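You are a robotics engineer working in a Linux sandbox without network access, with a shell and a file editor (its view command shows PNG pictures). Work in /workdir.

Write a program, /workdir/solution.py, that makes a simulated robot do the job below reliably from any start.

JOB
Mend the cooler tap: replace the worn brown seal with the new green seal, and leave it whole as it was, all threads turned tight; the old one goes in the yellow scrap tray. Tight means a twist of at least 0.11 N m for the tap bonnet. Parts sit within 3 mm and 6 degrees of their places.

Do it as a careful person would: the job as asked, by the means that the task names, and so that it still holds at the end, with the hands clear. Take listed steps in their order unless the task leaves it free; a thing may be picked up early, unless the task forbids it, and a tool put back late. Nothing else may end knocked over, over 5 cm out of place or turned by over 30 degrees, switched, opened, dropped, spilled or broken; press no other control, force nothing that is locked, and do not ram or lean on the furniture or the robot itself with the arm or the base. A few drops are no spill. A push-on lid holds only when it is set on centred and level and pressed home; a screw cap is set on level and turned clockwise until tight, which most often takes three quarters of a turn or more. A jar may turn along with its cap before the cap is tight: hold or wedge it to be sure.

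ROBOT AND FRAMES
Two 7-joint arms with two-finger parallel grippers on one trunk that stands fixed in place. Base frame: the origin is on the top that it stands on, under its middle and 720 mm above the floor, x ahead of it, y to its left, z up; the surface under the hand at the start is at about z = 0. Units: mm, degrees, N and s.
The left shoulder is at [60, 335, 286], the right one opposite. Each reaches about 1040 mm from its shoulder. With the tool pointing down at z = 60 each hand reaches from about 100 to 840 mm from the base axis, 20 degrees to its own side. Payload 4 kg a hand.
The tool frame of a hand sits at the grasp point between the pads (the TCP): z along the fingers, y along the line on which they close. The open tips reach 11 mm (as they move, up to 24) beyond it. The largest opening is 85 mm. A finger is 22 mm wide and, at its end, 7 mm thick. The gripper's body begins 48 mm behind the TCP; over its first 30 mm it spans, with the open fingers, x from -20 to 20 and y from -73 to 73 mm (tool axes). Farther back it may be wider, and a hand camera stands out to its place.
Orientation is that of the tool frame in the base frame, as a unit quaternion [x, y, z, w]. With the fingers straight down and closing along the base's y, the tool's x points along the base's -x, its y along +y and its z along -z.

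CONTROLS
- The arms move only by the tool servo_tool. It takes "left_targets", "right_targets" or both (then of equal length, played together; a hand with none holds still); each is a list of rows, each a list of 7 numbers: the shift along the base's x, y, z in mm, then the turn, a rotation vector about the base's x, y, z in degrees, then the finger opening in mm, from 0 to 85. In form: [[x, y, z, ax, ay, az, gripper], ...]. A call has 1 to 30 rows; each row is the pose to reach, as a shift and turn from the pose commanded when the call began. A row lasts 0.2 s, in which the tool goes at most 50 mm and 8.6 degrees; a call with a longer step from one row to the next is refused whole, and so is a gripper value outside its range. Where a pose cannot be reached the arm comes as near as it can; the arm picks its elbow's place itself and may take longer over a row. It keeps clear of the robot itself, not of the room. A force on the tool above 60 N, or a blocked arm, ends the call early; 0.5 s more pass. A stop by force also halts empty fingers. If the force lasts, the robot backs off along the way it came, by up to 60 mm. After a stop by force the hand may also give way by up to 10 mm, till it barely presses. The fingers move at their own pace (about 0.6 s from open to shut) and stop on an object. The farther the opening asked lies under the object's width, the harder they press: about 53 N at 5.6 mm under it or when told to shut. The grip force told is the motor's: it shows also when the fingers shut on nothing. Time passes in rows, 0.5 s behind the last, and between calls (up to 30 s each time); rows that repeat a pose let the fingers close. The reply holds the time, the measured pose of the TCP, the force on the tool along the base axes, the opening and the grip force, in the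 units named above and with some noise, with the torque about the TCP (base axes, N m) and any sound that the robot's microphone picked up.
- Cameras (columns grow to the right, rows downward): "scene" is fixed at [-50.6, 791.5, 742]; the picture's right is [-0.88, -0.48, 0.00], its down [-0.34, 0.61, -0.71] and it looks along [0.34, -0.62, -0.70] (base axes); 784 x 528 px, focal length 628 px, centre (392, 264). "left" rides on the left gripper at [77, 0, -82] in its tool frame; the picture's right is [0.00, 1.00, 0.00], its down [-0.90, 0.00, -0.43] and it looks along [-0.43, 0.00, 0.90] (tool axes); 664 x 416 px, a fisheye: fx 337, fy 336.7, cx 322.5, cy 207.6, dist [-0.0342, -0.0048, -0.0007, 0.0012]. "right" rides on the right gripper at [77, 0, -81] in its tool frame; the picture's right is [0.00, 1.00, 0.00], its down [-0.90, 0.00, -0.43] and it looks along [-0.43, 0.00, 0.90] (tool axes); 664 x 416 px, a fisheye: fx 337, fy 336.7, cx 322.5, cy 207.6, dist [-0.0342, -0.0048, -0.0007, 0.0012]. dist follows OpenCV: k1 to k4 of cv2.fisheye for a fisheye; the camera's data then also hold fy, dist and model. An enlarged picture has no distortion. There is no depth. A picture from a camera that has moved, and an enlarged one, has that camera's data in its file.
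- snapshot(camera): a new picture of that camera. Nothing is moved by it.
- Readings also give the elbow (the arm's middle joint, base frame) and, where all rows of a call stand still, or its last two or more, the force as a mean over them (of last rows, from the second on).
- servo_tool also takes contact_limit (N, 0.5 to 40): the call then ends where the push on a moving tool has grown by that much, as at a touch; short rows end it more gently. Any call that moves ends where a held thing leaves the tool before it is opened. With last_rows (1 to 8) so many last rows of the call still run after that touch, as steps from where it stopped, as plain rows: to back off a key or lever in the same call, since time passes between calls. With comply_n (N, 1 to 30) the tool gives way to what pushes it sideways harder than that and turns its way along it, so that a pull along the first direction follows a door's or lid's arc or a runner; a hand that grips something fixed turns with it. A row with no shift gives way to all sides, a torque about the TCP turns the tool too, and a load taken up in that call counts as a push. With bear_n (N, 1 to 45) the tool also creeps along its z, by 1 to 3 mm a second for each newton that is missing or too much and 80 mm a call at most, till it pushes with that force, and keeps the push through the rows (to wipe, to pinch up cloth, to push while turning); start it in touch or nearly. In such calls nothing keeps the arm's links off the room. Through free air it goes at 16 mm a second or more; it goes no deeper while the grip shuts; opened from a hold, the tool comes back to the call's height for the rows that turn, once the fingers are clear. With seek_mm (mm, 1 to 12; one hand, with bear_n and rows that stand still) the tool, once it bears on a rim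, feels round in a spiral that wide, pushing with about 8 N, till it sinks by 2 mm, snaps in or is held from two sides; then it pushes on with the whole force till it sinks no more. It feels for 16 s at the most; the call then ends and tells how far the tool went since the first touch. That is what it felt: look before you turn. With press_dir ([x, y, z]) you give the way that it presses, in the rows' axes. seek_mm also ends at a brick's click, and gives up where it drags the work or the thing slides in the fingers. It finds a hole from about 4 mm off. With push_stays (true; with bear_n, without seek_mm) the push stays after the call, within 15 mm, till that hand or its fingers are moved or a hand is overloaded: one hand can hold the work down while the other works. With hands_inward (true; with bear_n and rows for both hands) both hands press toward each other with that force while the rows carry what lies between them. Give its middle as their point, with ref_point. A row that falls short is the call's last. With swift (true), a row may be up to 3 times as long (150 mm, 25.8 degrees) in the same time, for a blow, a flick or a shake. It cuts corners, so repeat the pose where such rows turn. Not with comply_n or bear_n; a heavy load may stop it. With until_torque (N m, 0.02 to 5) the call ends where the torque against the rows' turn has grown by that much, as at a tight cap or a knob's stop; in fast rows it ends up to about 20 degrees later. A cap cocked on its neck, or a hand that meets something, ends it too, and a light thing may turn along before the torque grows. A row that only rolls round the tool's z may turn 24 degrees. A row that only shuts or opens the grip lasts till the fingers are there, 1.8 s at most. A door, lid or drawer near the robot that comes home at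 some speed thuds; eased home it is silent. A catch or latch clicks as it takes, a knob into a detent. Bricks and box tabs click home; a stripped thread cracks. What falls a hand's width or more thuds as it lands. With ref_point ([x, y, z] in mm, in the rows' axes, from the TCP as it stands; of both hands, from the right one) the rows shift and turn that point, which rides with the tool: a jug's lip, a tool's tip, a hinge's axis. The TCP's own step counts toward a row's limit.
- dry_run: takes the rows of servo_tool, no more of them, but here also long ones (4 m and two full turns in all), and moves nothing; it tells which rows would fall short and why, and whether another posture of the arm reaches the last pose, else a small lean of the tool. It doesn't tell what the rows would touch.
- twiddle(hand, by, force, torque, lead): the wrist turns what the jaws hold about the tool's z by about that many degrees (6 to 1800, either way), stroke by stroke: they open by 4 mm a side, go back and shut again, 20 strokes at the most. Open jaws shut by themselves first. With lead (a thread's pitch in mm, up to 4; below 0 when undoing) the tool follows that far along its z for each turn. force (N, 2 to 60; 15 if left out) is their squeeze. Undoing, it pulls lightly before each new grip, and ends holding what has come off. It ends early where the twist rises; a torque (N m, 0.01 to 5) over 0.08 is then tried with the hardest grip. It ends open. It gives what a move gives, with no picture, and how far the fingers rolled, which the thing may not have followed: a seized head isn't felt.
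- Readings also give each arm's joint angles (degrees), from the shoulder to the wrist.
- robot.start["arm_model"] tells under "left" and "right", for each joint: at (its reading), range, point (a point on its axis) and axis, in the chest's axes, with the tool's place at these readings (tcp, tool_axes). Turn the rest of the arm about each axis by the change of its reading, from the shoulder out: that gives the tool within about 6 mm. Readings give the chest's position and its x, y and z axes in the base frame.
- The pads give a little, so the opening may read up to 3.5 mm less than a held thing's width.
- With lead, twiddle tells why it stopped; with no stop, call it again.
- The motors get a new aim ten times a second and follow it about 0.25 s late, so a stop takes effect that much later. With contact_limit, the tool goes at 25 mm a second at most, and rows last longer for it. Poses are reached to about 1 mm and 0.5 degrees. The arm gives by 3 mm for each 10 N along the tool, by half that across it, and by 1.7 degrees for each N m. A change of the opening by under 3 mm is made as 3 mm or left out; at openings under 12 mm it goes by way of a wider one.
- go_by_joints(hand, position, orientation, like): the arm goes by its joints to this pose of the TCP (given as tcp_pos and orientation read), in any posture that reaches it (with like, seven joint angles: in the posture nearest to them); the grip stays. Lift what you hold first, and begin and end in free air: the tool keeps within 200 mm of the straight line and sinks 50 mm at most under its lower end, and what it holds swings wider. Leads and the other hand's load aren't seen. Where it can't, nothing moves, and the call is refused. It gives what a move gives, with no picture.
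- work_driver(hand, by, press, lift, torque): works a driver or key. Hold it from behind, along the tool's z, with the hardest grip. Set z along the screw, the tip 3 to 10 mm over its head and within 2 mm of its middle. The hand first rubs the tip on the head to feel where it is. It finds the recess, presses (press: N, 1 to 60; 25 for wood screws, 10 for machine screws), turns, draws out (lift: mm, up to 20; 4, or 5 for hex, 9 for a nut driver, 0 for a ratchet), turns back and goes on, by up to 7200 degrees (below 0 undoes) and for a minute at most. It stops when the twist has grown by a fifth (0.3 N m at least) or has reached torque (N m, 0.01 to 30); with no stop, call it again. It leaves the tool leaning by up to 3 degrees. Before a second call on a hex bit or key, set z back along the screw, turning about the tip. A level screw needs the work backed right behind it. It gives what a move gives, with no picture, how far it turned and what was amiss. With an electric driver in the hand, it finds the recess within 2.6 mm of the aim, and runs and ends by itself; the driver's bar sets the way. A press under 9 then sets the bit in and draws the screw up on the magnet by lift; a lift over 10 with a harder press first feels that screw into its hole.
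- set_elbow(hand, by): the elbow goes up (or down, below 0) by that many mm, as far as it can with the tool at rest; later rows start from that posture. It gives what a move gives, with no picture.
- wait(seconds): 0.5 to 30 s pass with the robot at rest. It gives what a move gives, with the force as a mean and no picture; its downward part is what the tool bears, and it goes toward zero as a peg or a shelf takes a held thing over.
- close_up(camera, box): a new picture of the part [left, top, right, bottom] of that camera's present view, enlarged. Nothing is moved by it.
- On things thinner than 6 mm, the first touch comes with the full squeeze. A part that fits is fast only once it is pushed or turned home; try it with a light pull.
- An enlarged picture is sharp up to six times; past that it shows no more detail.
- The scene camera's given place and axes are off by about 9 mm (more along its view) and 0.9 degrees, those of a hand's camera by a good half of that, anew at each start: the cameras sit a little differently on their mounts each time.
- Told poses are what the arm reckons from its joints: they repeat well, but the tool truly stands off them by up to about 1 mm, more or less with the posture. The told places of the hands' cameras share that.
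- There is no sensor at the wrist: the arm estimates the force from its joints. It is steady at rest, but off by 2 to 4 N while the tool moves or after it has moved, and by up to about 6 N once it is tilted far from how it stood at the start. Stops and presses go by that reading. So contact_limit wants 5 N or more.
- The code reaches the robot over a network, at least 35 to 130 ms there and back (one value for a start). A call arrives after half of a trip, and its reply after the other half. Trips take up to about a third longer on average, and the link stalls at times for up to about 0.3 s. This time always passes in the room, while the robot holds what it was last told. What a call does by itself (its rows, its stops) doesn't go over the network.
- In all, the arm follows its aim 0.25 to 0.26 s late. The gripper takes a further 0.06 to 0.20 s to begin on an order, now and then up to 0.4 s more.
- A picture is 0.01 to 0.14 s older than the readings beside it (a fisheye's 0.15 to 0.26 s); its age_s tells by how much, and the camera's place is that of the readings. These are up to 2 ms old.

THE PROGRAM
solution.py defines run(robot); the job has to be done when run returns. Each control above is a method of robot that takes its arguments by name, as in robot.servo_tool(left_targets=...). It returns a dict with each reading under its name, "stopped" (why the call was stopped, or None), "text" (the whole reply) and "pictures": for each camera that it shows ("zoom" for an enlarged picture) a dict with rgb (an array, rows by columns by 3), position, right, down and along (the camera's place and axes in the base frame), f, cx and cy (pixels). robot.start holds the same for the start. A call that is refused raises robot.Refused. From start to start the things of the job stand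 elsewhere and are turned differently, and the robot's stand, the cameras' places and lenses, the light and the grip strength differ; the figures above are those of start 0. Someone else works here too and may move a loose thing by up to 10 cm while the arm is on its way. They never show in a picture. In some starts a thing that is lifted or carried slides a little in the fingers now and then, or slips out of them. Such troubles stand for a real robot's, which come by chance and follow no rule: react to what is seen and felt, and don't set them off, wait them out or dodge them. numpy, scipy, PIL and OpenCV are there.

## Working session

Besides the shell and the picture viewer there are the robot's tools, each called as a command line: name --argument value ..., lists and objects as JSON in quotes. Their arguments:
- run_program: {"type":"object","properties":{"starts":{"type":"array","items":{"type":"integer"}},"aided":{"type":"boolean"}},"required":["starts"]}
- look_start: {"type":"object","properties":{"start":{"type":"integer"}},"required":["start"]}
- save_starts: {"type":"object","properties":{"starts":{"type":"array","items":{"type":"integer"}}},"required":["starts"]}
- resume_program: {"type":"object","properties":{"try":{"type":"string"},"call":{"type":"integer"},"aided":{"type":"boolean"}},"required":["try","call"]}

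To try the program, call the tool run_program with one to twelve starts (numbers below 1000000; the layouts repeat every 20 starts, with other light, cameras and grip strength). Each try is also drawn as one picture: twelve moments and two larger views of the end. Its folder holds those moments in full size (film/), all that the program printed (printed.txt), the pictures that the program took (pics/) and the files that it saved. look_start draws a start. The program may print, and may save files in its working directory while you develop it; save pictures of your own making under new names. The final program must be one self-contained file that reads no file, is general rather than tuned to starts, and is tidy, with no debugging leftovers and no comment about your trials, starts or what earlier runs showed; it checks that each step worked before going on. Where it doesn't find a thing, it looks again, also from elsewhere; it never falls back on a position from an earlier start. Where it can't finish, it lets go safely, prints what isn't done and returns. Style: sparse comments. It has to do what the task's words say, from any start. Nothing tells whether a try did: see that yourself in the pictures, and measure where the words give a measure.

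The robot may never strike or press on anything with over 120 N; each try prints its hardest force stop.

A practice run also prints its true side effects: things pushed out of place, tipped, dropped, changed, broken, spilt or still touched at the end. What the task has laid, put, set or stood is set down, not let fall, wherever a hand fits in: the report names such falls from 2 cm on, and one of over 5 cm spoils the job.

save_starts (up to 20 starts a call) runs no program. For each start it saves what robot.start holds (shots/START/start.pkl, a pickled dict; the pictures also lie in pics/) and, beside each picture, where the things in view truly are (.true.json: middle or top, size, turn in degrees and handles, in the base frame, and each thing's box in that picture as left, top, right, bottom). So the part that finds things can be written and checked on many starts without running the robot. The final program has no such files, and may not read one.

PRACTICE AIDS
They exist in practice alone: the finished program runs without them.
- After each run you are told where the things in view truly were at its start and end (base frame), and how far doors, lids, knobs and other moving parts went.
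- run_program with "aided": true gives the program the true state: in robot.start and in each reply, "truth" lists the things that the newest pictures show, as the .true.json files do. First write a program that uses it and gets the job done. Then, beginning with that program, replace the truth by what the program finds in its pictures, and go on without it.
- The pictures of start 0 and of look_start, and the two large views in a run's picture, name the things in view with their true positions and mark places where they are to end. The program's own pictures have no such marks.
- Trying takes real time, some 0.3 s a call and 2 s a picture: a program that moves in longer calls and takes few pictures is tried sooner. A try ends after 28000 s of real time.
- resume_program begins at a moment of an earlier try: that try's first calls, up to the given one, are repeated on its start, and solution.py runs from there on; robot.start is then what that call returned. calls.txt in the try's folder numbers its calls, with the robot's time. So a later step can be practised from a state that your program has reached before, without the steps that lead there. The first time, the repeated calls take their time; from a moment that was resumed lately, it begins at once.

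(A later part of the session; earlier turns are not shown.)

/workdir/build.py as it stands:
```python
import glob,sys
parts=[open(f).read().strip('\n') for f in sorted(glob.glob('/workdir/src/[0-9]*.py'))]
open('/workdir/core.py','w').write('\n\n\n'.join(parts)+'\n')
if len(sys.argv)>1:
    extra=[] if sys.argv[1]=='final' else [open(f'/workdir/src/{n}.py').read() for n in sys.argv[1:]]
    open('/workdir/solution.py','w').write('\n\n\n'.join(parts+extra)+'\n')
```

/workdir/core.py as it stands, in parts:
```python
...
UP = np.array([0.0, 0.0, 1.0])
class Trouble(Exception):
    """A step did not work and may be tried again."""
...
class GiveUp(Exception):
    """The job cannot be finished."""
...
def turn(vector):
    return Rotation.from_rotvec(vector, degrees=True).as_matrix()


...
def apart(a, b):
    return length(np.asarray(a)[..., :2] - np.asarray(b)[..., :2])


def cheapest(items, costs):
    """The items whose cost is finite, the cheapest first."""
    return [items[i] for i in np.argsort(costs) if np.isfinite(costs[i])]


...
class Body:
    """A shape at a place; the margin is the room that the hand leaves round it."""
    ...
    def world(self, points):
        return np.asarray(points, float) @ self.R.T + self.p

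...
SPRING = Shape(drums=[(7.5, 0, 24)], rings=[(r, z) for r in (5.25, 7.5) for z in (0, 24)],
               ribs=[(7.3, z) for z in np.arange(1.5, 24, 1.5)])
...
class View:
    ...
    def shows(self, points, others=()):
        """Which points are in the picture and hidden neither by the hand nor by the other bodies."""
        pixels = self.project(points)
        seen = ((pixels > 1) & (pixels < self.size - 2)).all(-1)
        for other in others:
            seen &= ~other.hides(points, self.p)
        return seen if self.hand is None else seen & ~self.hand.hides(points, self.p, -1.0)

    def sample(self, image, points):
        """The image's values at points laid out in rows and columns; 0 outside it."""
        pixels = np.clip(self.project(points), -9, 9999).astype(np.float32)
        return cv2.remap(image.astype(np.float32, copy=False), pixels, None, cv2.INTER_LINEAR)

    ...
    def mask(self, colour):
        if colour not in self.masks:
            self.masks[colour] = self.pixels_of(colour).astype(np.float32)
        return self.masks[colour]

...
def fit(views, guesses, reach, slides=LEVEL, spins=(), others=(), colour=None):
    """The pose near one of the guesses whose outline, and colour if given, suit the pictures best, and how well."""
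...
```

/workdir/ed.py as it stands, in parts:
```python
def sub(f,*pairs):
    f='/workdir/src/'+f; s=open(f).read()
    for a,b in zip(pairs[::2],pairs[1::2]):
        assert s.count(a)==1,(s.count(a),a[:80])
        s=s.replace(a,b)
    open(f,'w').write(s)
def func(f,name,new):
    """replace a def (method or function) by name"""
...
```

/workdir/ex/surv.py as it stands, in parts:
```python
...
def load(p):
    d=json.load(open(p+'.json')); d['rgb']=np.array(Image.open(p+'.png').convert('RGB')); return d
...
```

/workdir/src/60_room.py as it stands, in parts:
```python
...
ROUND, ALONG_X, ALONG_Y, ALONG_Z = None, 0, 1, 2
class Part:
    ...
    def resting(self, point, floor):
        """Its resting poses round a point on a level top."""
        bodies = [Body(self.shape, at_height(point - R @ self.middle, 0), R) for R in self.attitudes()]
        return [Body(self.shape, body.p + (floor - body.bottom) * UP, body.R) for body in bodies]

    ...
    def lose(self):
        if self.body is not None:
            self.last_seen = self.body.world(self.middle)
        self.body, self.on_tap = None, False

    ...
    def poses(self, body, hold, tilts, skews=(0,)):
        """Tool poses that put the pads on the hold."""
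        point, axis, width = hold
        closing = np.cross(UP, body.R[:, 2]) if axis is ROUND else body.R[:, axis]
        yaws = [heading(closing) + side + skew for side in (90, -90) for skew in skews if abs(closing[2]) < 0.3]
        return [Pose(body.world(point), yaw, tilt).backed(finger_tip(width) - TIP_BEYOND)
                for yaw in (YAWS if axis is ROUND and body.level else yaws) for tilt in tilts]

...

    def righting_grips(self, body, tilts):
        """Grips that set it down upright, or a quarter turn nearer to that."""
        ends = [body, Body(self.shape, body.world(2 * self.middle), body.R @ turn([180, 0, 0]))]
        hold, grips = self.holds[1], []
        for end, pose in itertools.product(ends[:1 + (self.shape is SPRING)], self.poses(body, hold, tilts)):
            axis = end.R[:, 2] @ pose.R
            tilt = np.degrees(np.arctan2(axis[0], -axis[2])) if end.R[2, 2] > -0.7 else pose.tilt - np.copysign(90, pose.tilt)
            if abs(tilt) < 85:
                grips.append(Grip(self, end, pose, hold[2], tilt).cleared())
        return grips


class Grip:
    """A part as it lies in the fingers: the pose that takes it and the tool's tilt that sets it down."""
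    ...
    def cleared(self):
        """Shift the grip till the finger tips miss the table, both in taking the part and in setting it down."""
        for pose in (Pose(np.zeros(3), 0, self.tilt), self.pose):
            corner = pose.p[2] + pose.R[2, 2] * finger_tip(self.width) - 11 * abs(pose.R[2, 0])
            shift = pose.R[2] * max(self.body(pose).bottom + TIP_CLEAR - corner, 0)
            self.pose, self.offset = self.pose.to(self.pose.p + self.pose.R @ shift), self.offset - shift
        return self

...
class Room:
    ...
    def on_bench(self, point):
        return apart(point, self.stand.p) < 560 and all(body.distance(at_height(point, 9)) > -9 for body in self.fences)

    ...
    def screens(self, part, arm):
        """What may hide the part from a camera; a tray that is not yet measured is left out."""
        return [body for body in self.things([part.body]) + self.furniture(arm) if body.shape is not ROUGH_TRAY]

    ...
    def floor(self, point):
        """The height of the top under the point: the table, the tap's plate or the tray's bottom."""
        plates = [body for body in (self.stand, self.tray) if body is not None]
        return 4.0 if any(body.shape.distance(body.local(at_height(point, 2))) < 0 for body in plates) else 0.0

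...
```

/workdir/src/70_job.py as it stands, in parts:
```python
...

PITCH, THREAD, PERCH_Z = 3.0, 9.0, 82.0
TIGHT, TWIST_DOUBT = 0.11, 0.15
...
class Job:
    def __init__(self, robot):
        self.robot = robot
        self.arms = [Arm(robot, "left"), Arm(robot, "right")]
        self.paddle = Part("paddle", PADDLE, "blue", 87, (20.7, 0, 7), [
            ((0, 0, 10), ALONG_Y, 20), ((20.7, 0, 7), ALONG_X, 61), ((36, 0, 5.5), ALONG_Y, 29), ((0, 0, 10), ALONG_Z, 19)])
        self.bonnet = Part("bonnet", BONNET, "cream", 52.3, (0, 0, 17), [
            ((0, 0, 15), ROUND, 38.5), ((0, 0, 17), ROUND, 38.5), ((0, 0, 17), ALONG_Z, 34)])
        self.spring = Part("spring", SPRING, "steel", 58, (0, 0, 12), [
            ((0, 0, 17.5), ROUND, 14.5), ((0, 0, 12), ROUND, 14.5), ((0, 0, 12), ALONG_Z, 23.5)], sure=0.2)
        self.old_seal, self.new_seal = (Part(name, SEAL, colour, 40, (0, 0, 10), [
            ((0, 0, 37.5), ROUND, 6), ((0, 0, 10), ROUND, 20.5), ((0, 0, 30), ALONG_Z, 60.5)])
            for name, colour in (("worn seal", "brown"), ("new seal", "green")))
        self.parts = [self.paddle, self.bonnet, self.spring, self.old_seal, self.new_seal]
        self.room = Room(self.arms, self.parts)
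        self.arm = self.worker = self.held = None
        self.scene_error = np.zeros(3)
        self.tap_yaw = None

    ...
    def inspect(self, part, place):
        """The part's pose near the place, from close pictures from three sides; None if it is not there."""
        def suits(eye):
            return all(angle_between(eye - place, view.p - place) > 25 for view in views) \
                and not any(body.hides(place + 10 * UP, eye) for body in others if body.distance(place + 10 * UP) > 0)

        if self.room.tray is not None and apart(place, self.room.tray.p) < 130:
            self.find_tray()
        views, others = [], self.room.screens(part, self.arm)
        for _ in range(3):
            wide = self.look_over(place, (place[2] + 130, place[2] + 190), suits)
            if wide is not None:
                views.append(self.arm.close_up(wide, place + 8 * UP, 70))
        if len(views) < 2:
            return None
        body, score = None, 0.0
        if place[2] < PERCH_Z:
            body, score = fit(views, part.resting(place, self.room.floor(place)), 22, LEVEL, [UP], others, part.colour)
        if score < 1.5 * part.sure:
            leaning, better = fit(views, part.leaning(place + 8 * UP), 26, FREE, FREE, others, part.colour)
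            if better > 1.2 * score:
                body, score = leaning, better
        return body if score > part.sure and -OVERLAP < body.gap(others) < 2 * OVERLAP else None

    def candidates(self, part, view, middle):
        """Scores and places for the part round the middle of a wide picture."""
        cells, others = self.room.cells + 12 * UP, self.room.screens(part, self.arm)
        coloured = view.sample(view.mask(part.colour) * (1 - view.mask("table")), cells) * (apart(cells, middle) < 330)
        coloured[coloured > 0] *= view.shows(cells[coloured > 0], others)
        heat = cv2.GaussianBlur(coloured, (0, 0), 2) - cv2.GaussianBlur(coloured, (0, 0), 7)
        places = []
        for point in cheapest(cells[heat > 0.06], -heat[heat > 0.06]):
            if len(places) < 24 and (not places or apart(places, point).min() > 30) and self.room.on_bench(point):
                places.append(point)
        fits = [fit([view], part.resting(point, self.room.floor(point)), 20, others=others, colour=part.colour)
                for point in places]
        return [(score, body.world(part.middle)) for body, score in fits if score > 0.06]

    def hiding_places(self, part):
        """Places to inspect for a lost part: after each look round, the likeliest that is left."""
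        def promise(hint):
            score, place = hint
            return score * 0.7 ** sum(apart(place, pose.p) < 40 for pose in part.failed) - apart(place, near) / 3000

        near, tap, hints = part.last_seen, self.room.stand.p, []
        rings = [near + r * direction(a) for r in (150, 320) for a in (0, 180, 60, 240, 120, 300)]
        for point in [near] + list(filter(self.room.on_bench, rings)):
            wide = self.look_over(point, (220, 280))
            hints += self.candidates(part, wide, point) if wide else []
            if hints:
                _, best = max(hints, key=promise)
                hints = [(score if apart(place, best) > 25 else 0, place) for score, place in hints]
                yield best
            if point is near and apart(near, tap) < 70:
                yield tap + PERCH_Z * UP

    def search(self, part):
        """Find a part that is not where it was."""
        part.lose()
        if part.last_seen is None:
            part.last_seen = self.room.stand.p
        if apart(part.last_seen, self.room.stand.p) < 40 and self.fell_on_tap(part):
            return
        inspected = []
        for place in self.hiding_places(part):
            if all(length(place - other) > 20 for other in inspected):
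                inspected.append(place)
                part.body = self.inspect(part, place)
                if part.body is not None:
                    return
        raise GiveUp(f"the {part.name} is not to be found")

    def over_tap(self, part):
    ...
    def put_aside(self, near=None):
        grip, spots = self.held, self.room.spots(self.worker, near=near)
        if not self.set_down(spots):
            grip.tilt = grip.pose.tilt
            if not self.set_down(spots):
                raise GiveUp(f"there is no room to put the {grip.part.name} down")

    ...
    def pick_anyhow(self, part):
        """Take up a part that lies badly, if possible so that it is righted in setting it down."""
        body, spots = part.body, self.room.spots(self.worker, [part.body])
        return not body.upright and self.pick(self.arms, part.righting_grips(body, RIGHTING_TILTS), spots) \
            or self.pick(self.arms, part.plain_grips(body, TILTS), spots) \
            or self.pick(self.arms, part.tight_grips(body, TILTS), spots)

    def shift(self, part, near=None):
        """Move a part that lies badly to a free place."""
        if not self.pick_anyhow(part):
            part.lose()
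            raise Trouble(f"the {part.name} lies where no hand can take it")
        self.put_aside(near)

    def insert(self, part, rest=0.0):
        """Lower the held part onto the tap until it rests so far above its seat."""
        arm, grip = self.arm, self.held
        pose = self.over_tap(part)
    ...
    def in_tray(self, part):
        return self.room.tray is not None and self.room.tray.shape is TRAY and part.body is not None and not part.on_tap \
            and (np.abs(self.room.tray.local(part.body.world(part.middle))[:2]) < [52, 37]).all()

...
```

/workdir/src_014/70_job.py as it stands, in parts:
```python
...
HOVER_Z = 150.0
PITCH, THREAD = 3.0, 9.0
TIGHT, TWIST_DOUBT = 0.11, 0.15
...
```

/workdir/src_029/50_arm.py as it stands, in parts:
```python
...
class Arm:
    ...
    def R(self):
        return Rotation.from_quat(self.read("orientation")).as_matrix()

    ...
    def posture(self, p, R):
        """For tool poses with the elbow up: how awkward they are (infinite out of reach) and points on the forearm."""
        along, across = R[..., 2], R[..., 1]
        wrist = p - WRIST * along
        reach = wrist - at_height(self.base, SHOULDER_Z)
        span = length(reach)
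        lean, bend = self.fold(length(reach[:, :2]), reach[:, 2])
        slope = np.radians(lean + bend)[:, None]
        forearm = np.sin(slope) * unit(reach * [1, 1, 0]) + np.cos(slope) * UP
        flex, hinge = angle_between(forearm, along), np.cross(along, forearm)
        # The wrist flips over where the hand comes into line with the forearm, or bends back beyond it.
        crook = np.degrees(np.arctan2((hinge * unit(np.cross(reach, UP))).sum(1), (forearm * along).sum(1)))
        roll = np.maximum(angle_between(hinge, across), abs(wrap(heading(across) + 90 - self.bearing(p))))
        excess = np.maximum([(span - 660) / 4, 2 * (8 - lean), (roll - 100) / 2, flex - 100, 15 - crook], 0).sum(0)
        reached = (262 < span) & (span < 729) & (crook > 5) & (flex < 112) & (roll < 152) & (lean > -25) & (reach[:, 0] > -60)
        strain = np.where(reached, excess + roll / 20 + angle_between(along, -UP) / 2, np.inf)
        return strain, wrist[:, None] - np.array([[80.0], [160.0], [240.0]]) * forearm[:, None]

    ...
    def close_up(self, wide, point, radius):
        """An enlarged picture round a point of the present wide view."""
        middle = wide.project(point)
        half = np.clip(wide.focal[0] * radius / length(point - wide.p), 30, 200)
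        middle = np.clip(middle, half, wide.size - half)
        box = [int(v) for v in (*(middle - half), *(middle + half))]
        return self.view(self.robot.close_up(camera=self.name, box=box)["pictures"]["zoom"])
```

```bash
cd /workdir; cat > /tmp/e1.py <<'E'
from ed import *
func('60_room.py','righting_grips','''
    def righting_grips(self, body, tilts):
        """Grips that set it down upright, or a quarter turn nearer to that."""
        ends = [body, Body(self.shape, body.world(2 * self.middle), body.R @ turn([180, 0, 0]))][:1 + (self.shape is SPRING)]
        holds, grips = [hold for hold in self.holds[1:] if hold[1] is self.holds[1][1]], []
        for end, (rank, hold) in itertools.product(ends, enumerate(holds)):
            for pose in self.poses(body, hold, tilts):
                axis = end.R[:, 2] @ pose.R
                tilt = np.degrees(np.arctan2(axis[0], -axis[2])) if end.R[2, 2] > -0.7 else pose.tilt - np.copysign(90, pose.tilt)
                if abs(tilt) < 85:
                    grips.append(Grip(self, end, pose, hold[2], tilt, cost=30 * rank).cleared())
        return grips
''')
sub('50_arm.py','(span < 729)','(span < 724)')
sub('70_job.py','PITCH, THREAD, PERCH_Z = 3.0, 9.0, 82.0','PITCH, THREAD = 3.0, 9.0',
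 '((0, 0, 30), ALONG_Z, 60.5)])','((0, 0, 37.5), ROUND, 6)])',
 'sure=0.2)','sure=0.22)',
'''        if place[2] < PERCH_Z:
''','''        if place[2] < 40:
''',
'''            if better > 1.2 * score:
                body, score = leaning, better
''','''            if better / 1.2 > score:
                body, score = leaning, better / 1.2
''',
'''                yield tap + PERCH_Z * UP''','''                yield tap + (part.seat + part.middle[2] + 4) * UP''',
'''                if part.body is not None:
                    return
        raise GiveUp(f"the {part.name} is not to be found")''','''                if part.body is not None:
                    part.on_tap = part.body.upright and apart(part.body.p, self.room.stand.p) < 4
                    return
        raise GiveUp(f"the {part.name} is not to be found")''',
)
func('70_job.py','candidates','''
    def candidates(self, part, wide, middle):
        """Scores and places for the part round the middle of a wide picture; the best are checked in enlarged ones."""
        def judge(view, point):
            body, score = fit([view], part.resting(point, self.room.floor(point)), 20, others=others, colour=part.colour)
            return score, body.world(part.middle)

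        cells, others = self.room.cells + 12 * UP, self.room.screens(part, self.arm)
        coloured = wide.sample(wide.mask(part.colour) * (1 - wide.mask("table")), cells) * (apart(cells, middle) < 330)
        coloured[coloured > 0] *= wide.shows(cells[coloured > 0], others)
        heat = cv2.GaussianBlur(coloured, (0, 0), 2) - cv2.GaussianBlur(coloured, (0, 0), 7)
        places = []
        for point in cheapest(cells[heat > 0.06], -heat[heat > 0.06]):
            if len(places) < 24 and (not places or apart(places, point).min() > 30) and self.room.on_bench(point):
                places.append(point)
        hints = sorted((judge(wide, point) for point in places), key=lambda hint: -hint[0])
        return [judge(self.arm.close_up(wide, point, 60), point) for score, point in hints[:6] if score > 0.06]
''')
func('70_job.py','shift','''
    def shift(self, part, near=None):
        """Move a part that lies badly to a free place, or else the loose part that is in the way."""
        beside = [other for other in self.parts if other is not part and other.body is not None and not other.on_tap
                  and not self.in_tray(other) and apart(other.body.world(other.middle), part.body.world(part.middle)) < 70]
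        if not any(self.pick_anyhow(one) for one in [part] + beside):
            part.lose()
            raise Trouble(f"the {part.name} lies where no hand can take it")
        self.put_aside(near)
''')
E
PYTHONPATH=. python3 /tmp/e1.py; python3 build.py; cat ex/sim.py ex/drops.py
```

```text
"""offline kinematic harness: planning only"""
import sys,pickle,json,glob,time,copy,io,contextlib; sys.path.insert(0,'/workdir')
import core
from core import *
np.set_printoptions(suppress=True,precision=1,linewidth=200)
class Refused(Exception): pass
class Fake:
    Refused=Refused
    def __init__(s,n):
        s.start=pickle.load(open(f'/workdir/shots/{n}/start.pkl','rb')); s.r={k:v for k,v in s.start.items() if k not in('pictures','arm_model')}; s.r['stopped']=None; s.r['text']=''
        s.T={}
        for f in glob.glob(f'/workdir/shots/{n}/pics/*.true.json'):
            d=json.load(open(f)); d=d if isinstance(d,list) else d.get('things',d)
            for t in d:
                if 'centre' in t: s.T[t['name']]=t
        for h in('left','right'): s.r[h+'_joint angles']=[0]*7
        s.rows=0
    def servo_tool(s,**a):
        h='left' if 'left_targets' in a else 'right'; rows=np.array(a[h+'_targets']); r=rows[-1]; s.rows+=len(rows)+3
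        assert len(rows)<=30
        s.r=dict(s.r); s.r[h+'_tcp_pos']=list(np.array(s.r[h+'_tcp_pos'])+r[:3])
        s.r[h+'_orientation']=(Rotation.from_rotvec(r[3:6],degrees=True)*Rotation.from_quat(s.r[h+'_orientation'])).as_quat()
        s.r[h+'_grip_width']=r[6] if r[6] else s.width
        return s.r
    def go_by_joints(s,hand,position,orientation,like):
        s.r=dict(s.r); s.r[hand+'_tcp_pos']=position; s.r[hand+'_orientation']=orientation; return s.r
    def dry_run(s,**a): return {}
    def wait(s,**a): return s.r
Arm.snapshot=lambda s:'view'
class Sim(Job):
    def __init__(s,n):
        super().__init__(Fake(n)); s.n=n; s.moves=[]; s.true={}
    def scene(s): return View(s.robot.start['pictures']['scene'])
    def calibrate(s,arm):
        arm.mount=np.zeros(6)
        for _,spot in s.room.spots(arm)[:1]: s.see(spot,200)
    def see(s,point,r):
        room=s.room; tap=np.array(s.robot.T['tap bonnet']['centre'])*[1,1,0]; R=turn((s.robot.T['blue tap paddle']['yaw']-90)*UP); L=(room.cells-tap)@R
        ok=(apart(room.cells,point)<r)&(np.abs(L[...,1])<430)&(L[...,0]<350)&(L[...,0]>-450)
        for b in room.things()+[Body(COLUMN,a.base) for a in s.arms]+[Body(MAST,at_height(s.arms[0].chest,0))]: ok&=b.distance(room.cells+3*UP)>8
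        for b in room.leaflet: ok&=(b.distance(room.cells+3*UP)>0)&~b.hides(room.cells,at_height(point,300))
        room.bare|=ok
    def find_tap(s,views):
        rough=s.room.stand.p
        T=s.robot.T; p=np.array(T['tap bonnet']['centre'])*[1,1,0]; R=turn((T['blue tap paddle']['yaw']-90)*UP)
        assert s.look_over(rough,(210,250))
        s.scene_error=rough-p
        for b in s.room.leaflet: b.p-=s.scene_error
        s.lay_out(Body(HEAD,p,R),views)
        t=T['new green seal']; s.new_seal.body=Body(SEAL,at_height(t['centre'],0))
        t=T.get('yellow scrap tray') or dict(centre=[183,-132],yaw=67); s.true_tray=Body(TRAY,at_height(t['centre'],0),turn(t['yaw']*UP))
        s.see(p,250); return True
    def find_tray(s):
        if not s.look_over(s.true_tray.p,(190,250)): raise GiveUp('tray unseen')
        s.room.tray=s.true_tray
    def track(s,part,wide,reach): return s.true.get(part) or part.body
    def search(s,part):
        part.body=s.true[part]; s.look_over(part.body.p,(220,280)); s.see(part.body.p,200)
    def is_bare(s,spot): return True
    def lower(s,pose,beyond): s.arm.go(pose); return 0
    def close_on(s,grip):
        pose,part=grip.pose,grip.part
        s.arm.go(pose); s.robot.width=grip.width; s.arm.grip(0); s.true.pop(part,None); s.moves.append(('pick',part.name,s.arm.name,pose.p.round(),round(s.arm.roll(pose)),round(pose.tilt)))
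    def let_go(s,body,on_tap=False):
        part=s.held.part
        if not on_tap: body=max(part.resting(body.world(part.middle),s.room.floor(body.p)),key=lambda b:np.trace(b.R.T@body.R) if part.shape is PADDLE else b.R[:,2]@body.R[:,2])
        s.moves.append(('put',body.p.round(),round(body.R[2,2],1),round(s.arm.pose.tilt))); super().let_go(body,on_tap); s.true[part]=body
    def measure_axis(s,*a,**k): return True
    def on_axis(s,part): return s.seated(part)
    def unscrew(s):
        s.strokes(); s.arm.opening=60; pose=s.over_tap(s.bonnet); g=Grip(s.bonnet,s.bonnet.body,pose,38.5); s.close_on(g); s.hold(g,pose); s.arm.go(pose.at(150))
    def screw_on(s): s.install(s.bonnet)
    def press_paddle(s): s.install(s.paddle)
    def attempt(s,step): return step()
def nominal(n):
    j=Sim(n); t=time.time(); out=io.StringIO()
    with contextlib.redirect_stdout(out):
        try: j.run()
        except Trouble as e: print('Stopped TROUBLE',e)
    return n,j.worker.name,[l for l in out.getvalue().split('\n') if l.startswith('Stopped')],j.moves,round(time.time()-t)
if __name__=='__main__':
    from multiprocessing import Pool
    for n,w,stop,moves,t in Pool(2).imap(nominal,[int(a) for a in sys.argv[1:]] or range(20)):
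        print(n,w,stop or 'ok',f'{t}s',len(moves),[(m[1][:2].astype(int).tolist(),m[3]) for m in moves if m[0]=='put' and m[1][2]<30][:9],[m[2][0]+str(m[-1]) for m in moves if m[0]=='pick' and (m[-1] or m[2]!=w)][:6])
from sim import *
def one(a):
    n,count,seed=a
    rng=np.random.default_rng(seed*100+n); j=Sim(n); res=[]
    with contextlib.redirect_stdout(io.StringIO()):
        j.survey(); j.remove(j.paddle); j.remove(j.bonnet); j.remove(j.spring); j.find_tray()
    j.old_seal.on_tap=False; j.old_seal.body=None
    base={p:p.body for p in j.parts}
    for k in range(count):
        j.held=None; j.use(j.worker); j.arm.rise(); j.arm.ready(); j.room.taken=[]
        for p in j.parts: p.body=base[p]; p.failed=[]; p.fell=False; j.true[p]=p.body
        part=j.parts[rng.integers(5)]; part.body=None
        while 1:
            goal=base[part].p if base[part] is not None else j.room.tray.p
            pt=j.room.stand.p+(goal-j.room.stand.p)*rng.uniform()+np.r_[rng.normal(0,70,2),0]
            A=part.resting(pt,j.room.floor(pt)); b=A[rng.integers(len(A))]
            if part.shape is BONNET and rng.uniform()<.4: b=A[-1]
            R=b.R; H=b.world(part.shape.hull)
            if all(o.shape.distance(o.local(H)).min()>-.1 for o in j.room.things()+j.room.furniture(j.worker)): break
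        j.true[part]=b; part.last_seen=pt; j.moves=[]; t=time.time()
        try:
            j.scrap() if part is j.old_seal else j.fetch(part); r='ok'
        except (Trouble,GiveUp) as e: r='FAIL '+str(e)
        res.append((n,part.name,pt[:2].round(),j.room.stand.local(pt)[:2].round(),round(R[2,2],1),round(heading(R[:,2])),r,[m[2][0]+str(m[-1]) if m[0]=='pick' else m[-1] for m in j.moves],round(time.time()-t)))
    return res
if __name__=='__main__':
    from multiprocessing import Pool
    count,seed=int(sys.argv[1]),int(sys.argv[2])
    for res in Pool(2).imap(one,[(int(n),count,seed) for n in sys.argv[3:] or (0,1,2,5,7,10)]):
        for r in res: print(*r,flush=True)
```

```bash
cd /workdir/ex; timeout 570 python3 drops.py 12 7 2>&1 | cut -c1-160 > /tmp/d.txt; grep -c ' ok ' /tmp/d.txt; grep -v ' ok ' /tmp/d.txt; grep seal /tmp/d.txt | head -30
```

```text
48
multiprocessing.pool.RemoteTraceback: 
"""
Traceback (most recent call last):
  File "/workdir/ex/drops.py", line 6, in one
    j.survey(); j.remove(j.paddle); j.remove(j.bonnet); j.remove(j.spring); j.find_tray()
                ~~~~~~~~^^^^^^^^^^
  File "/workdir/core.py", line 1700, in remove
    self.over_tap(part)
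    ~~~~~~~~~~~~~^^^^^^
  File "/workdir/core.py", line 1355, in over_tap
    pose = self.tap_pose(part)
  File "/workdir/core.py", line 1369, in tap_pose
    raise GiveUp(f"the hand cannot reach the {part.name} on the tap")
core.GiveUp: the hand cannot reach the paddle on the tap
"""

The above exception was the direct cause of the following exception:

Traceback (most recent call last):
  File "/workdir/ex/drops.py", line 29, in <module>
    for res in Pool(2).imap(one,[(int(n),count,seed) for n in sys.argv[3:] or (0,1,2,5,7,10)]):
               ~~~~~~~~~~~~^^^^^^^^^^^^^^^^^^^^^^^^^^^^^^^^^^^^^^^^^^^^^^^^^^^^^^^^^^^^^^^^^^^
core.GiveUp: the hand cannot reach the paddle on the tap
0 new seal [306. 337.] [-68. -37.] 0.0 50 ok ['r15', 15, 'r46', -44, 'r0'] 6
0 new seal [145. 438.] [  93. -138.] -0.2 140 ok ['r-30', -30, 'r0', 0, 'r46', -55, 'r0'] 10
0 new seal [158. 480.] [  80. -180.] 0.0 -90 ok ['l-30', -30, 'r-28', 62, 'r0'] 6
0 worn seal [273. 246.] [-35.  54.] 0.0 -20 ok ['r0', 0] 1
0 new seal [220. 460.] [  18. -160.] -0.2 130 ok ['l-44', 57, 'r0'] 2
0 new seal [ 82. 509.] [ 156. -209.] 0.0 180 ok ['l-30', -30, 'r-44', 46, 'r0'] 7
0 worn seal [224. 205.] [14. 95.] 0.0 90 ok ['r0', 0] 1
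1 new seal [143.  83.] [ 45. -83.] -0.2 70 ok ['r-36', 65, 'r0'] 2
1 worn seal [254. -98.] [-66.  98.] -0.2 170 ok ['r-15', -15] 1
1 worn seal [ 197. -234.] [ -9. 234.] -0.2 0 ok [] 0
1 new seal [261.  85.] [-73. -85.] 0.0 -100 ok ['r0', 0, 'r54', -36, 'r0'] 14
1 worn seal [273. -86.] [-85.  86.] 0.0 110 ok ['r-15', -15] 1
2 worn seal [ 615. -114.] [ 52. 265.] -0.2 160 ok ['r0', 0, 'r0', 0] 14
2 worn seal [ 466. -257.] [195. 116.] 0.0 -60 ok ['r0', 0] 1
2 worn seal [470. -85.] [ 23. 120.] 0.0 80 ok ['r0', 0] 1
5 new seal [305. 385.] [-17. -85.] 0.0 90 ok ['l-44', 46, 'r0'] 4
5 new seal [258. 275.] [30. 25.] -0.2 130 ok ['r0', 0, 'r62', -39, 'r0'] 13
5 worn seal [376.  47.] [-88. 253.] 0.0 -20 ok ['r0', 0] 1
5 worn seal [285. 330.] [  3. -30.] -0.2 30 ok ['r15', 15, 'r0', 0] 10
5 new seal [275. 439.] [  13. -139.] 0.0 -150 ok ['l-15', -15, 'l46', -44, 'r0'] 11
```

```bash
cd /workdir; grep -E "go/over_tap|settle" runs/027_start207/trace.txt 2>/dev/null | head -3; ls runs | grep -E "start(7|27|47|207)$"; grep -E "over_tap|settle|close_on" runs/028_start47/trace.txt | cut -c1-170 | head -20; python3 - <<'E'
import pickle,numpy as np
s=pickle.load(open('/workdir/shots/7/start.pkl','rb'))
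for h in('left','right'):
    m=s['arm_model'][h]; print(h,m['range'],m['point'][0],m['point'][1], s['chest position'])
E
head -12 runs/028_start47/printed.txt | cut -c1-200
```

```text
010_start7
013_start7
014_start7
017_start7
018_start27
026_start47
027_start207
028_start47
#38 t63 go/settle servo_tool left [237.6, -350.5, 150.0] F[-0.1, 0.1, 0.7] T[-0.12, -0.04, 0.2] w43.2 j[ 76  68   8  20  -8  93 -74] | pad[217.0, -350.0, 97.0]/0 bon[238.
#39 t64 go/settle servo_tool left [237.7, -350.5, 150.0] F[-0.2, 0.1, 0.5] T[-0.12, -0.06, 0.21] w43.2 j[ 76  68   8  20  -8  93 -74] | pad[217.0, -350.0, 97.0]/0 bon[238
#40 t65 go/settle servo_tool left [237.8, -349.2, 150.0] F[-0.4, -0.7, 1.4] T[0.01, -0.09, 0.23] w43.2 j[ 76  67   8  21  -7  92 -74] | pad[217.0, -350.0, 97.0]/0 bon[238
#44 t67 go/settle servo_tool left [237.7, -350.1, 150.4] F[0.0, -0.3, 1.6] T[-0.05, -0.04, 0.15] w43.2 j[ 76  68   8  20  -7  93 -73] | pad[217.0, -350.0, 97.0]/0 bon[238
#46 t71 go/close_on servo_tool left [237.9, -349.9, 112.9] F[1.2, -0.5, 0.0] T[-0.09, 0.21, 0.17] w43.2 j[ 77  68   8  26  -7  86 -73] | pad[217.0, -350.0, 97.0]/0 bon[23
#60 t92 go/settle servo_tool left [238.0, -349.6, 149.0] F[0.9, -0.6, 1.1] T[0.03, 0.14, 0.1] w61.6 j[74 68 -6 19  6 93 -1] | pad[239.0, -201.0, 10.0]/0 bon[238.0, -350.0
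#61 t93 go/settle servo_tool left [237.4, -350.0, 150.3] F[-0.1, 0.0, 0.9] T[0.0, -0.04, 0.09] w61.6 j[74 67 -6 21  6 92 -2] | pad[239.0, -201.0, 10.0]/0 bon[238.0, -350.
#62 t94 go/settle servo_tool left [237.9, -349.6, 150.0] F[0.5, -0.5, 1.5] T[0.12, 0.05, -0.03] w61.6 j[74 68 -6 19  6 93 -1] | pad[239.0, -201.0, 10.0]/0 bon[238.0, -350
#66 t96 go/settle servo_tool left [237.2, -350.0, 149.2] F[-1.2, -0.2, 1.8] T[0.03, -0.1, 0.05] w61.6 j[74 67 -6 21  6 91 -2] | pad[239.0, -201.0, 10.0]/0 bon[238.0, -350
#67 t97 go/settle servo_tool left [238.1, -349.5, 150.3] F[0.0, 0.1, 1.8] T[-0.07, 0.06, 0.09] w61.6 j[74 68 -6 19  6 93 -1] | pad[239.0, -201.0, 10.0]/0 bon[238.0, -350.
#68 t98 go/settle servo_tool left [237.0, -350.2, 150.4] F[0.0, -0.4, 1.5] T[0.01, 0.02, 0.12] w61.6 j[74 67 -6 21  6 92 -2] | pad[239.0, -201.0, 10.0]/0 bon[238.0, -350.
#70 t106 go/close_on servo_tool left [237.7, -349.9, 82.5] F[0.3, -0.3, 0.1] T[-0.06, 0.14, 0.12] w61.6 j[ 72  70 -17  30  16  82 106] | pad[239.0, -201.0, 10.0]/0 bon[23
#108 t188 go/settle servo_tool left [237.4, -349.8, 150.0] F[0.8, 0.5, 1.9] T[-0.09, 0.19, 0.17] w37.1 j[ 78  67  15  21 -14  93   3] | pad[239.0, -201.0, 10.0]/0 bon[360
#112 t190 go/settle servo_tool left [237.4, -349.8, 150.0] F[0.7, 0.5, 1.8] T[-0.09, 0.18, 0.16] w37.1 j[ 78  67  15  21 -14  93   3] | pad[239.0, -201.0, 10.0]/0 bon[360
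#113 t191 go/settle servo_tool left [237.4, -348.5, 150.1] F[-0.4, -0.3, 1.7] T[0.03, -0.01, 0.15] w37.1 j[ 78  67  15  22 -14  92   3] | pad[239.0, -201.0, 10.0]/0 bon[3
#114 t192 go/settle servo_tool left [237.1, -349.9, 149.9] F[0.2, 0.1, 0.4] T[-0.05, 0.1, 0.08] w37.1 j[ 78  68  15  20 -14  93   2] | pad[239.0, -201.0, 10.0]/0 bon[360.
#115 t196 go/close_on servo_tool left [237.6, -349.2, 91.4] F[-0.7, -1.1, 0.2] T[0.08, 0.0, -0.01] w37.1 j[ 78  68  14  30 -13  82   4] | pad[239.0, -201.0, 10.0]/0 bon[3
#129 t216 go/settle servo_tool left [237.4, -349.9, 150.0] F[-0.1, 0.0, 0.6] T[-0.14, 0.19, 0.16] w29.1 j[ 77  68  13  20 -12  93   2] | pad[239.0, -201.0, 10.0]/0 bon[36
#130 t217 go/settle servo_tool left [237.0, -348.7, 150.0] F[-0.2, -0.4, 0.8] T[0.0, 0.16, 0.21] w29.1 j[ 78  66  13  23 -12  91   3] | pad[239.0, -201.0, 10.0]/0 bon[360
#131 t218 go/settle servo_tool left [237.6, -349.6, 150.3] F[-1.1, 0.1, 1.5] T[-0.12, 0.04, 0.19] w29.1 j[ 77  68  13  20 -12  93   2] | pad[239.0, -201.0, 10.0]/0 bon[36
left [[-175.0, 175.0], [-126.0, 126.0], [-175.0, 175.0], [2.0, 145.0], [-175.0, 175.0], [-117.0, 117.0], [-175.0, 175.0]] [60.0, 330.0, -128.3] [62.7, 334.6, 0.0] [0.1, -0.1, 285.9]
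right [[-175.0, 175.0], [-126.0, 126.0], [-175.0, 175.0], [2.0, 145.0], [-175.0, 175.0], [-117.0, 117.0], [-175.0, 175.0]] [60.0, -330.0, -128.3] [62.4, -334.8, 0.0] [0.1, -0.1, 285.9]
[   18 #4] go_by_joints {} right [513.2, -506.9, 656.9] F [0.9, -0.8, -1.2] Tz 0.13 w 85.1 [-14   4   8  50  -1  85   0]   
[   20 #5] go_by_joints {} right [480.9, -494.4, 1081.6] F [2.4, 0.8, -3.6] Tz 0.13 w 85.1 [-14   2   9  25  -2  45   1]   
[   28 #6] go_by_joints {} left [358.0, 34.2, 430.6] F [-0.4, -1.6, 1.7] Tz 0.05 w 85.1 [45 15  1 66  0 99  1]   
[   52 #30] calibrate [ 320. -220.    0.] 6 [2.89, 6.16, 2.48, 0.31, 0.07, -0.59] [84.1 87.5 87.1]
[   56 #35] fit fit_tap HEAD 1 60 p [ 237.7 -349.9    0. ] yaw 180.0 tilt 0 score 0.53 err [-0.3  0.1  0. ] -90.0 0 cpu 0.8 log 0
done: find the tap
[   66 #43] fit measure_axis HEAD 1 1 p [ 237.8 -350.1    0. ] yaw 179.6 tilt 0 score 0.48 err [-0.2 -0.1  0. ] -90.0 0 cpu 0.2 log 1
[   74 #48] servo_tool {} left [238.1, -350.0, 124.9] F [0.6, 0.4, 0.8] Tz 0.01 w 20.0 [ 77  68   8  25  -7  88 -73]  pop 
[   84 #55] servo_tool {'contact_limit': 7} left [260.2, -201.1, 26.6] F [-0.8, -0.1, 1.2] Tz 0.05 w 20.0 [ 73  52   7  80  -8  49 -63] stopped in row 11 (left hand): TOUCH  
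[   87 #57] set_down -> True left [ 260.6 -199.4  149.9] 69 0  | blue tap paddle [239.0, -201.0, 10.0] tilt 0 yaw -90.0
done: pull the paddle
[   95 #65] fit measure_axis BONNET 1 1 p [ 237.4 -349.6   52.3] yaw 179.6 tilt 0 score 0.42 err [-0.6  0.4  0.3] -90.0 0 cpu 0.1 log 2
```

```bash
cd /workdir; sed -i 's/(span < 724)/(span < 729)/' src/50_arm.py; python3 build.py; cd ex; timeout 570 python3 drops.py 12 7 7 10 2>&1 | cut -c1-160 > /tmp/d.txt; grep -c ' ok ' /tmp/d.txt; grep -v ' ok ' /tmp/d.txt; cd ..; python3 build.py dev drop; cp -r src src_030
```

```text
23
10 new seal [180. -90.] [ 108. -110.] 0.0 140 FAIL the new seal lies where no hand can take it [] 1
```

run_program --starts '[40,42,50,52,53,54,58,59,60,61,62,63]' --aided true

```text
start 40: the program ran to its end; ended at 921 s after 585 calls; force stops 0; side effects: ct worn was dropped, not set down; picture: runs/030_start40/film.png
truly, at the start (base frame, mm): new green seal middle [195.0, 512.0, 31.0], turned -97.0 degrees; tap bonnet middle [238.0, 300.0, 69.0], turned -90.0 degrees; blue tap paddle middle [217.0, 300.0, 97.0], turned -90.0 degrees; yellow scrap tray inside top [258.0, 80.0, 4.0], turned -90.0 degrees; cooler tap leaflet middle [434.0, 402.0, 133.0], turned -84.0 degrees; yellow scrap tray middle [258.0, 80.0, 13.0], turned -90.0 degrees; thing middle [429.0, -221.0, 43.0], turned 180.0 degrees; thing middle [605.0, -219.0, 44.0], turned 180.0 degrees; thing middle [428.0, 821.0, 42.0], turned 180.0 degrees
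truly, at the end (base frame, mm): new green seal middle [238.0, 300.0, 71.0], turned 87.0 degrees; tap spring middle [238.0, 299.0, 70.0], turned -86.0 degrees; tap bonnet middle [238.0, 300.0, 69.0], turned -5.0 degrees; blue tap paddle middle [217.0, 300.0, 97.0], turned -89.0 degrees; worn brown seal middle [258.0, 80.0, 35.0], turned -113.0 degrees; yellow scrap tray inside top [258.0, 80.0, 4.0], turned -90.0 degrees; yellow scrap tray middle [258.0, 80.0, 13.0], turned -90.0 degrees; thing middle [429.0, -221.0, 43.0], turned 180.0 degrees

start 42: the program ran to its end; ended at 559 s after 366 calls; force stops 0; side effects: none; picture: runs/030_start42/film.png
truly, at the start (base frame, mm): new green seal middle [444.0, -33.0, 31.0], turned -104.0 degrees; tap bonnet middle [350.0, -62.0, 69.0], turned 0.0 degrees; blue tap paddle middle [350.0, -83.0, 97.0], turned 0.0 degrees; yellow scrap tray inside top [570.0, -42.0, 4.0], turned 0.0 degrees; cooler tap leaflet middle [401.0, 229.0, 133.0], turned 16.0 degrees; yellow scrap tray middle [570.0, -42.0, 13.0], turned 0.0 degrees; thing middle [871.0, 129.0, 43.0], turned -90.0 degrees
truly, at the end (base frame, mm): new green seal middle [350.0, -62.0, 71.0], turned -105.0 degrees; tap bonnet middle [350.0, -62.0, 69.0], turned 86.0 degrees; blue tap paddle middle [350.0, -83.0, 97.0], turned 0.0 degrees; worn brown seal middle [571.0, -43.0, 35.0], turned -15.0 degrees; yellow scrap tray inside top [570.0, -42.0, 4.0], turned 0.0 degrees

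start 50: the program ran to its end; ended at 1118 s after 678 calls; force stops 0; side effects: ct worn was dropped, not set down; picture: runs/030_start50/film.png
truly, at the start (base frame, mm): new green seal middle [225.0, 11.0, 31.0], turned 110.0 degrees; tap bonnet middle [288.0, -200.0, 69.0], turned -90.0 degrees; blue tap paddle middle [267.0, -200.0, 97.0], turned -90.0 degrees; yellow scrap tray inside top [183.0, -132.0, 4.0], turned 67.0 degrees; cooler tap leaflet middle [509.0, -128.0, 133.0], turned -72.0 degrees; thing middle [479.0, -721.0, 43.0], turned 180.0 degrees; thing middle [655.0, -719.0, 44.0], turned -180.0 degrees; thing middle [478.0, 321.0, 42.0], turned 180.0 degrees
truly, at the end (base frame, mm): tap bonnet middle [288.0, -200.0, 69.0], turned 11.0 degrees; blue tap paddle middle [267.0, -200.0, 97.0], turned -90.0 degrees; worn brown seal middle [183.0, -132.0, 14.0], turned 165.0 degrees; yellow scrap tray inside top [183.0, -132.0, 4.0], turned 67.0 degrees; cooler tap leaflet middle [509.0, -128.0, 133.0], turned -72.0 degrees

start 52: the program ran to its end; ended at 875 s after 547 calls; force stops 0; side effects: ct worn was dropped, not set down; picture: runs/030_start52/film.png
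truly, at the start (base frame, mm): new green seal middle [358.0, -167.0, 31.0], turned -79.0 degrees; tap bonnet middle [350.0, -62.0, 69.0], turned 0.0 degrees; blue tap paddle middle [350.0, -83.0, 97.0], turned 0.0 degrees; yellow scrap tray inside top [570.0, -42.0, 4.0], turned 0.0 degrees; cooler tap leaflet middle [450.0, 174.0, 133.0], turned 11.0 degrees; yellow scrap tray middle [570.0, -42.0, 13.0], turned 0.0 degrees
truly, at the end (base frame, mm): new green seal middle [350.0, -62.0, 71.0], turned -57.0 degrees; tap bonnet middle [350.0, -62.0, 69.0], turned 92.0 degrees; blue tap paddle middle [350.0, -83.0, 97.0], turned 0.0 degrees; worn brown seal middle [565.0, -45.0, 14.0], turned 120.0 degrees; yellow scrap tray inside top [570.0, -42.0, 4.0], turned 0.0 degrees

start 53: the program ran to its end; ended at 739 s after 464 calls; force stops 0; side effects: none; picture: runs/030_start53/film.png
truly, at the start (base frame, mm): new green seal middle [234.0, -54.0, 31.0], turned 153.0 degrees; tap bonnet middle [350.0, -62.0, 69.0], turned 0.0 degrees; blue tap paddle middle [350.0, -83.0, 97.0], turned 0.0 degrees; yellow scrap tray inside top [570.0, -42.0, 4.0], turned 0.0 degrees; cooler tap leaflet middle [467.0, 236.0, 133.0], turned -18.0 degrees; yellow scrap tray middle [570.0, -42.0, 13.0], turned 0.0 degrees; thing middle [871.0, 129.0, 43.0], turned -90.0 degrees
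truly, at the end (base frame, mm): new green seal middle [350.0, -62.0, 71.0], turned 140.0 degrees; tap bonnet middle [350.0, -62.0, 69.0], turned 118.0 degrees; blue tap paddle middle [349.0, -83.0, 97.0], turned -2.0 degrees; worn brown seal middle [570.0, -43.0, 35.0], turned -11.0 degrees; yellow scrap tray inside top [570.0, -42.0, 4.0], turned 0.0 degrees

start 54: the program ran to its end; ended at 589 s after 371 calls; force stops 0; side effects: none; picture: runs/030_start54/film.png
truly, at the start (base frame, mm): new green seal middle [119.0, 276.0, 31.0], turned -124.0 degrees; tap bonnet middle [238.0, 300.0, 69.0], turned -90.0 degrees; blue tap paddle middle [217.0, 300.0, 97.0], turned -90.0 degrees; yellow scrap tray inside top [258.0, 80.0, 4.0], turned -90.0 degrees; cooler tap leaflet middle [498.0, 284.0, 133.0], turned -108.0 degrees; yellow scrap tray middle [258.0, 80.0, 13.0], turned -90.0 degrees; thing middle [429.0, -221.0, 43.0], turned 180.0 degrees
truly, at the end (base frame, mm): new green seal middle [243.0, 320.0, 51.0], turned 135.0 degrees; tap spring middle [141.0, 20.0, 12.0], turned -112.0 degrees; tap bonnet middle [241.0, -59.0, 17.0], turned -34.0 degrees; blue tap paddle middle [120.0, 156.0, 10.0], turned -75.0 degrees; worn brown seal middle [256.0, 81.0, 35.0], turned -7.0 degrees; yellow scrap tray inside top [258.0, 80.0, 4.0], turned -90.0 degrees; yellow scrap tray middle [258.0, 80.0, 13.0], turned -90.0 degrees

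start 58: the program ran to its end; ended at 1009 s after 663 calls; force stops 0; side effects: none; picture: runs/030_start58/film.png
truly, at the start (base frame, mm): new green seal middle [223.0, -22.0, 31.0], turned -98.0 degrees; tap bonnet middle [350.0, -62.0, 69.0], turned 0.0 degrees; blue tap paddle middle [350.0, -83.0, 97.0], turned 0.0 degrees; yellow scrap tray inside top [570.0, -42.0, 4.0], turned 0.0 degrees; cooler tap leaflet middle [415.0, 197.0, 133.0], turned 15.0 degrees; yellow scrap tray middle [570.0, -42.0, 13.0], turned 0.0 degrees
truly, at the end (base frame, mm): new green seal middle [350.0, -62.0, 71.0], turned -122.0 degrees; tap bonnet middle [350.0, -62.0, 69.0], turned -13.0 degrees; blue tap paddle middle [349.0, -83.0, 97.0], turned -2.0 degrees; worn brown seal middle [571.0, -42.0, 35.0], turned -15.0 degrees; yellow scrap tray inside top [570.0, -42.0, 4.0], turned 0.0 degrees

start 59: the program ran to its end; ended at 1011 s after 603 calls; force stops 0; side effects: ct worn was dropped, not set down; picture: runs/030_start59/film.png
truly, at the start (base frame, mm): new green seal middle [343.0, 461.0, 31.0], turned -41.0 degrees; tap bonnet middle [288.0, 300.0, 69.0], turned -90.0 degrees; blue tap paddle middle [267.0, 300.0, 97.0], turned -90.0 degrees; yellow scrap tray inside top [308.0, 80.0, 4.0], turned -90.0 degrees; cooler tap leaflet middle [596.0, 259.0, 133.0], turned -92.0 degrees; yellow scrap tray middle [308.0, 80.0, 13.0], turned -90.0 degrees; thing middle [479.0, -221.0, 43.0], turned 180.0 degrees
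truly, at the end (base frame, mm): new green seal middle [288.0, 300.0, 71.0], turned -138.0 degrees; tap spring middle [288.0, 301.0, 70.0], turned -80.0 degrees; tap bonnet middle [288.0, 300.0, 69.0], turned -32.0 degrees; blue tap paddle middle [267.0, 299.0, 97.0], turned -89.0 degrees; worn brown seal middle [309.0, 77.0, 14.0], turned 160.0 degrees; yellow scrap tray inside top [308.0, 80.0, 4.0], turned -90.0 degrees; yellow scrap tray middle [308.0, 80.0, 13.0], turned -90.0 degrees

start 60: the program ran to its end; ended at 952 s after 603 calls; force stops 0; side effects: none; picture: runs/030_start60/film.png
truly, at the start (base frame, mm): new green seal middle [195.0, 512.0, 31.0], turned -97.0 degrees; tap bonnet middle [238.0, 300.0, 69.0], turned -90.0 degrees; blue tap paddle middle [217.0, 300.0, 97.0], turned -90.0 degrees; yellow scrap tray inside top [258.0, 80.0, 4.0], turned -90.0 degrees; cooler tap leaflet middle [434.0, 402.0, 133.0], turned -84.0 degrees; yellow scrap tray middle [258.0, 80.0, 13.0], turned -90.0 degrees; thing middle [429.0, -221.0, 43.0], turned 180.0 degrees; thing middle [605.0, -219.0, 44.0], turned 180.0 degrees
truly, at the end (base frame, mm): new green seal middle [238.0, 300.0, 71.0], turned -54.0 degrees; tap spring middle [238.0, 302.0, 70.0], turned -81.0 degrees; tap bonnet middle [238.0, 300.0, 69.0], turned 57.0 degrees; blue tap paddle middle [217.0, 300.0, 97.0], turned -91.0 degrees; worn brown seal middle [258.0, 81.0, 35.0], turned -105.0 degrees; yellow scrap tray inside top [258.0, 80.0, 4.0], turned -90.0 degrees; yellow scrap tray middle [258.0, 80.0, 13.0], turned -90.0 degrees

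start 61: the program ran to its end; ended at 726 s after 460 calls; force stops 0; side effects: ct worn was dropped, not set down; picture: runs/030_start61/film.png
truly, at the start (base frame, mm): new green seal middle [199.0, 183.0, 31.0], turned 133.0 degrees; tap bonnet middle [188.0, 0.0, 69.0], turned -90.0 degrees; blue tap paddle middle [167.0, 0.0, 97.0], turned -90.0 degrees; yellow scrap tray inside top [208.0, -220.0, 4.0], turned -90.0 degrees; cooler tap leaflet middle [532.0, -87.0, 133.0], turned -89.0 degrees; thing middle [379.0, -521.0, 43.0], turned 180.0 degrees; thing middle [555.0, -519.0, 44.0], turned 180.0 degrees; yellow scrap tray middle [208.0, -220.0, 13.0], turned -90.0 degrees
truly, at the end (base frame, mm): new green seal middle [188.0, 0.0, 71.0], turned 148.0 degrees; tap bonnet middle [188.0, 0.0, 69.0], turned 22.0 degrees; blue tap paddle middle [167.0, 1.0, 97.0], turned -92.0 degrees; worn brown seal middle [208.0, -220.0, 35.0], turned -130.0 degrees; yellow scrap tray inside top [208.0, -220.0, 4.0], turned -90.0 degrees; cooler tap leaflet middle [532.0, -87.0, 133.0], turned -89.0 degrees

start 62: the program ran to its end; ended at 1167 s after 737 calls; force stops 0; side effects: ct worn was dropped, not set down; picture: runs/030_start62/film.png
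truly, at the start (base frame, mm): new green seal middle [444.0, -33.0, 31.0], turned -104.0 degrees; tap bonnet middle [350.0, -62.0, 69.0], turned 0.0 degrees; blue tap paddle middle [350.0, -83.0, 97.0], turned 0.0 degrees; yellow scrap tray inside top [570.0, -42.0, 4.0], turned 0.0 degrees; cooler tap leaflet middle [401.0, 229.0, 133.0], turned 16.0 degrees; yellow scrap tray middle [570.0, -42.0, 13.0], turned 0.0 degrees
truly, at the end (base frame, mm): new green seal middle [350.0, -62.0, 71.0], turned -164.0 degrees; tap bonnet middle [350.0, -62.0, 69.0], turned 105.0 degrees; blue tap paddle middle [351.0, -83.0, 97.0], turned 2.0 degrees; worn brown seal middle [570.0, -42.0, 35.0], turned -14.0 degrees; yellow scrap tray inside top [570.0, -42.0, 4.0], turned 0.0 degrees

start 63: the program ran to its end; ended at 617 s after 373 calls; force stops 0; side effects: none; picture: runs/030_start63/film.png
truly, at the start (base frame, mm): new green seal middle [175.0, 22.0, 31.0], turned 116.0 degrees; tap bonnet middle [350.0, -62.0, 69.0], turned 0.0 degrees; blue tap paddle middle [350.0, -83.0, 97.0], turned 0.0 degrees; yellow scrap tray inside top [570.0, -42.0, 4.0], turned 0.0 degrees; cooler tap leaflet middle [433.0, 213.0, 133.0], turned -15.0 degrees; yellow scrap tray middle [570.0, -42.0, 13.0], turned 0.0 degrees
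truly, at the end (base frame, mm): new green seal middle [350.0, -62.0, 71.0], turned 84.0 degrees; tap bonnet middle [350.0, -62.0, 69.0], turned -137.0 degrees; blue tap paddle middle [349.0, -83.0, 97.0], turned -2.0 degrees; worn brown seal middle [571.0, -42.0, 35.0], turned -15.0 degrees; yellow scrap tray inside top [570.0, -42.0, 4.0], turned 0.0 degrees
```

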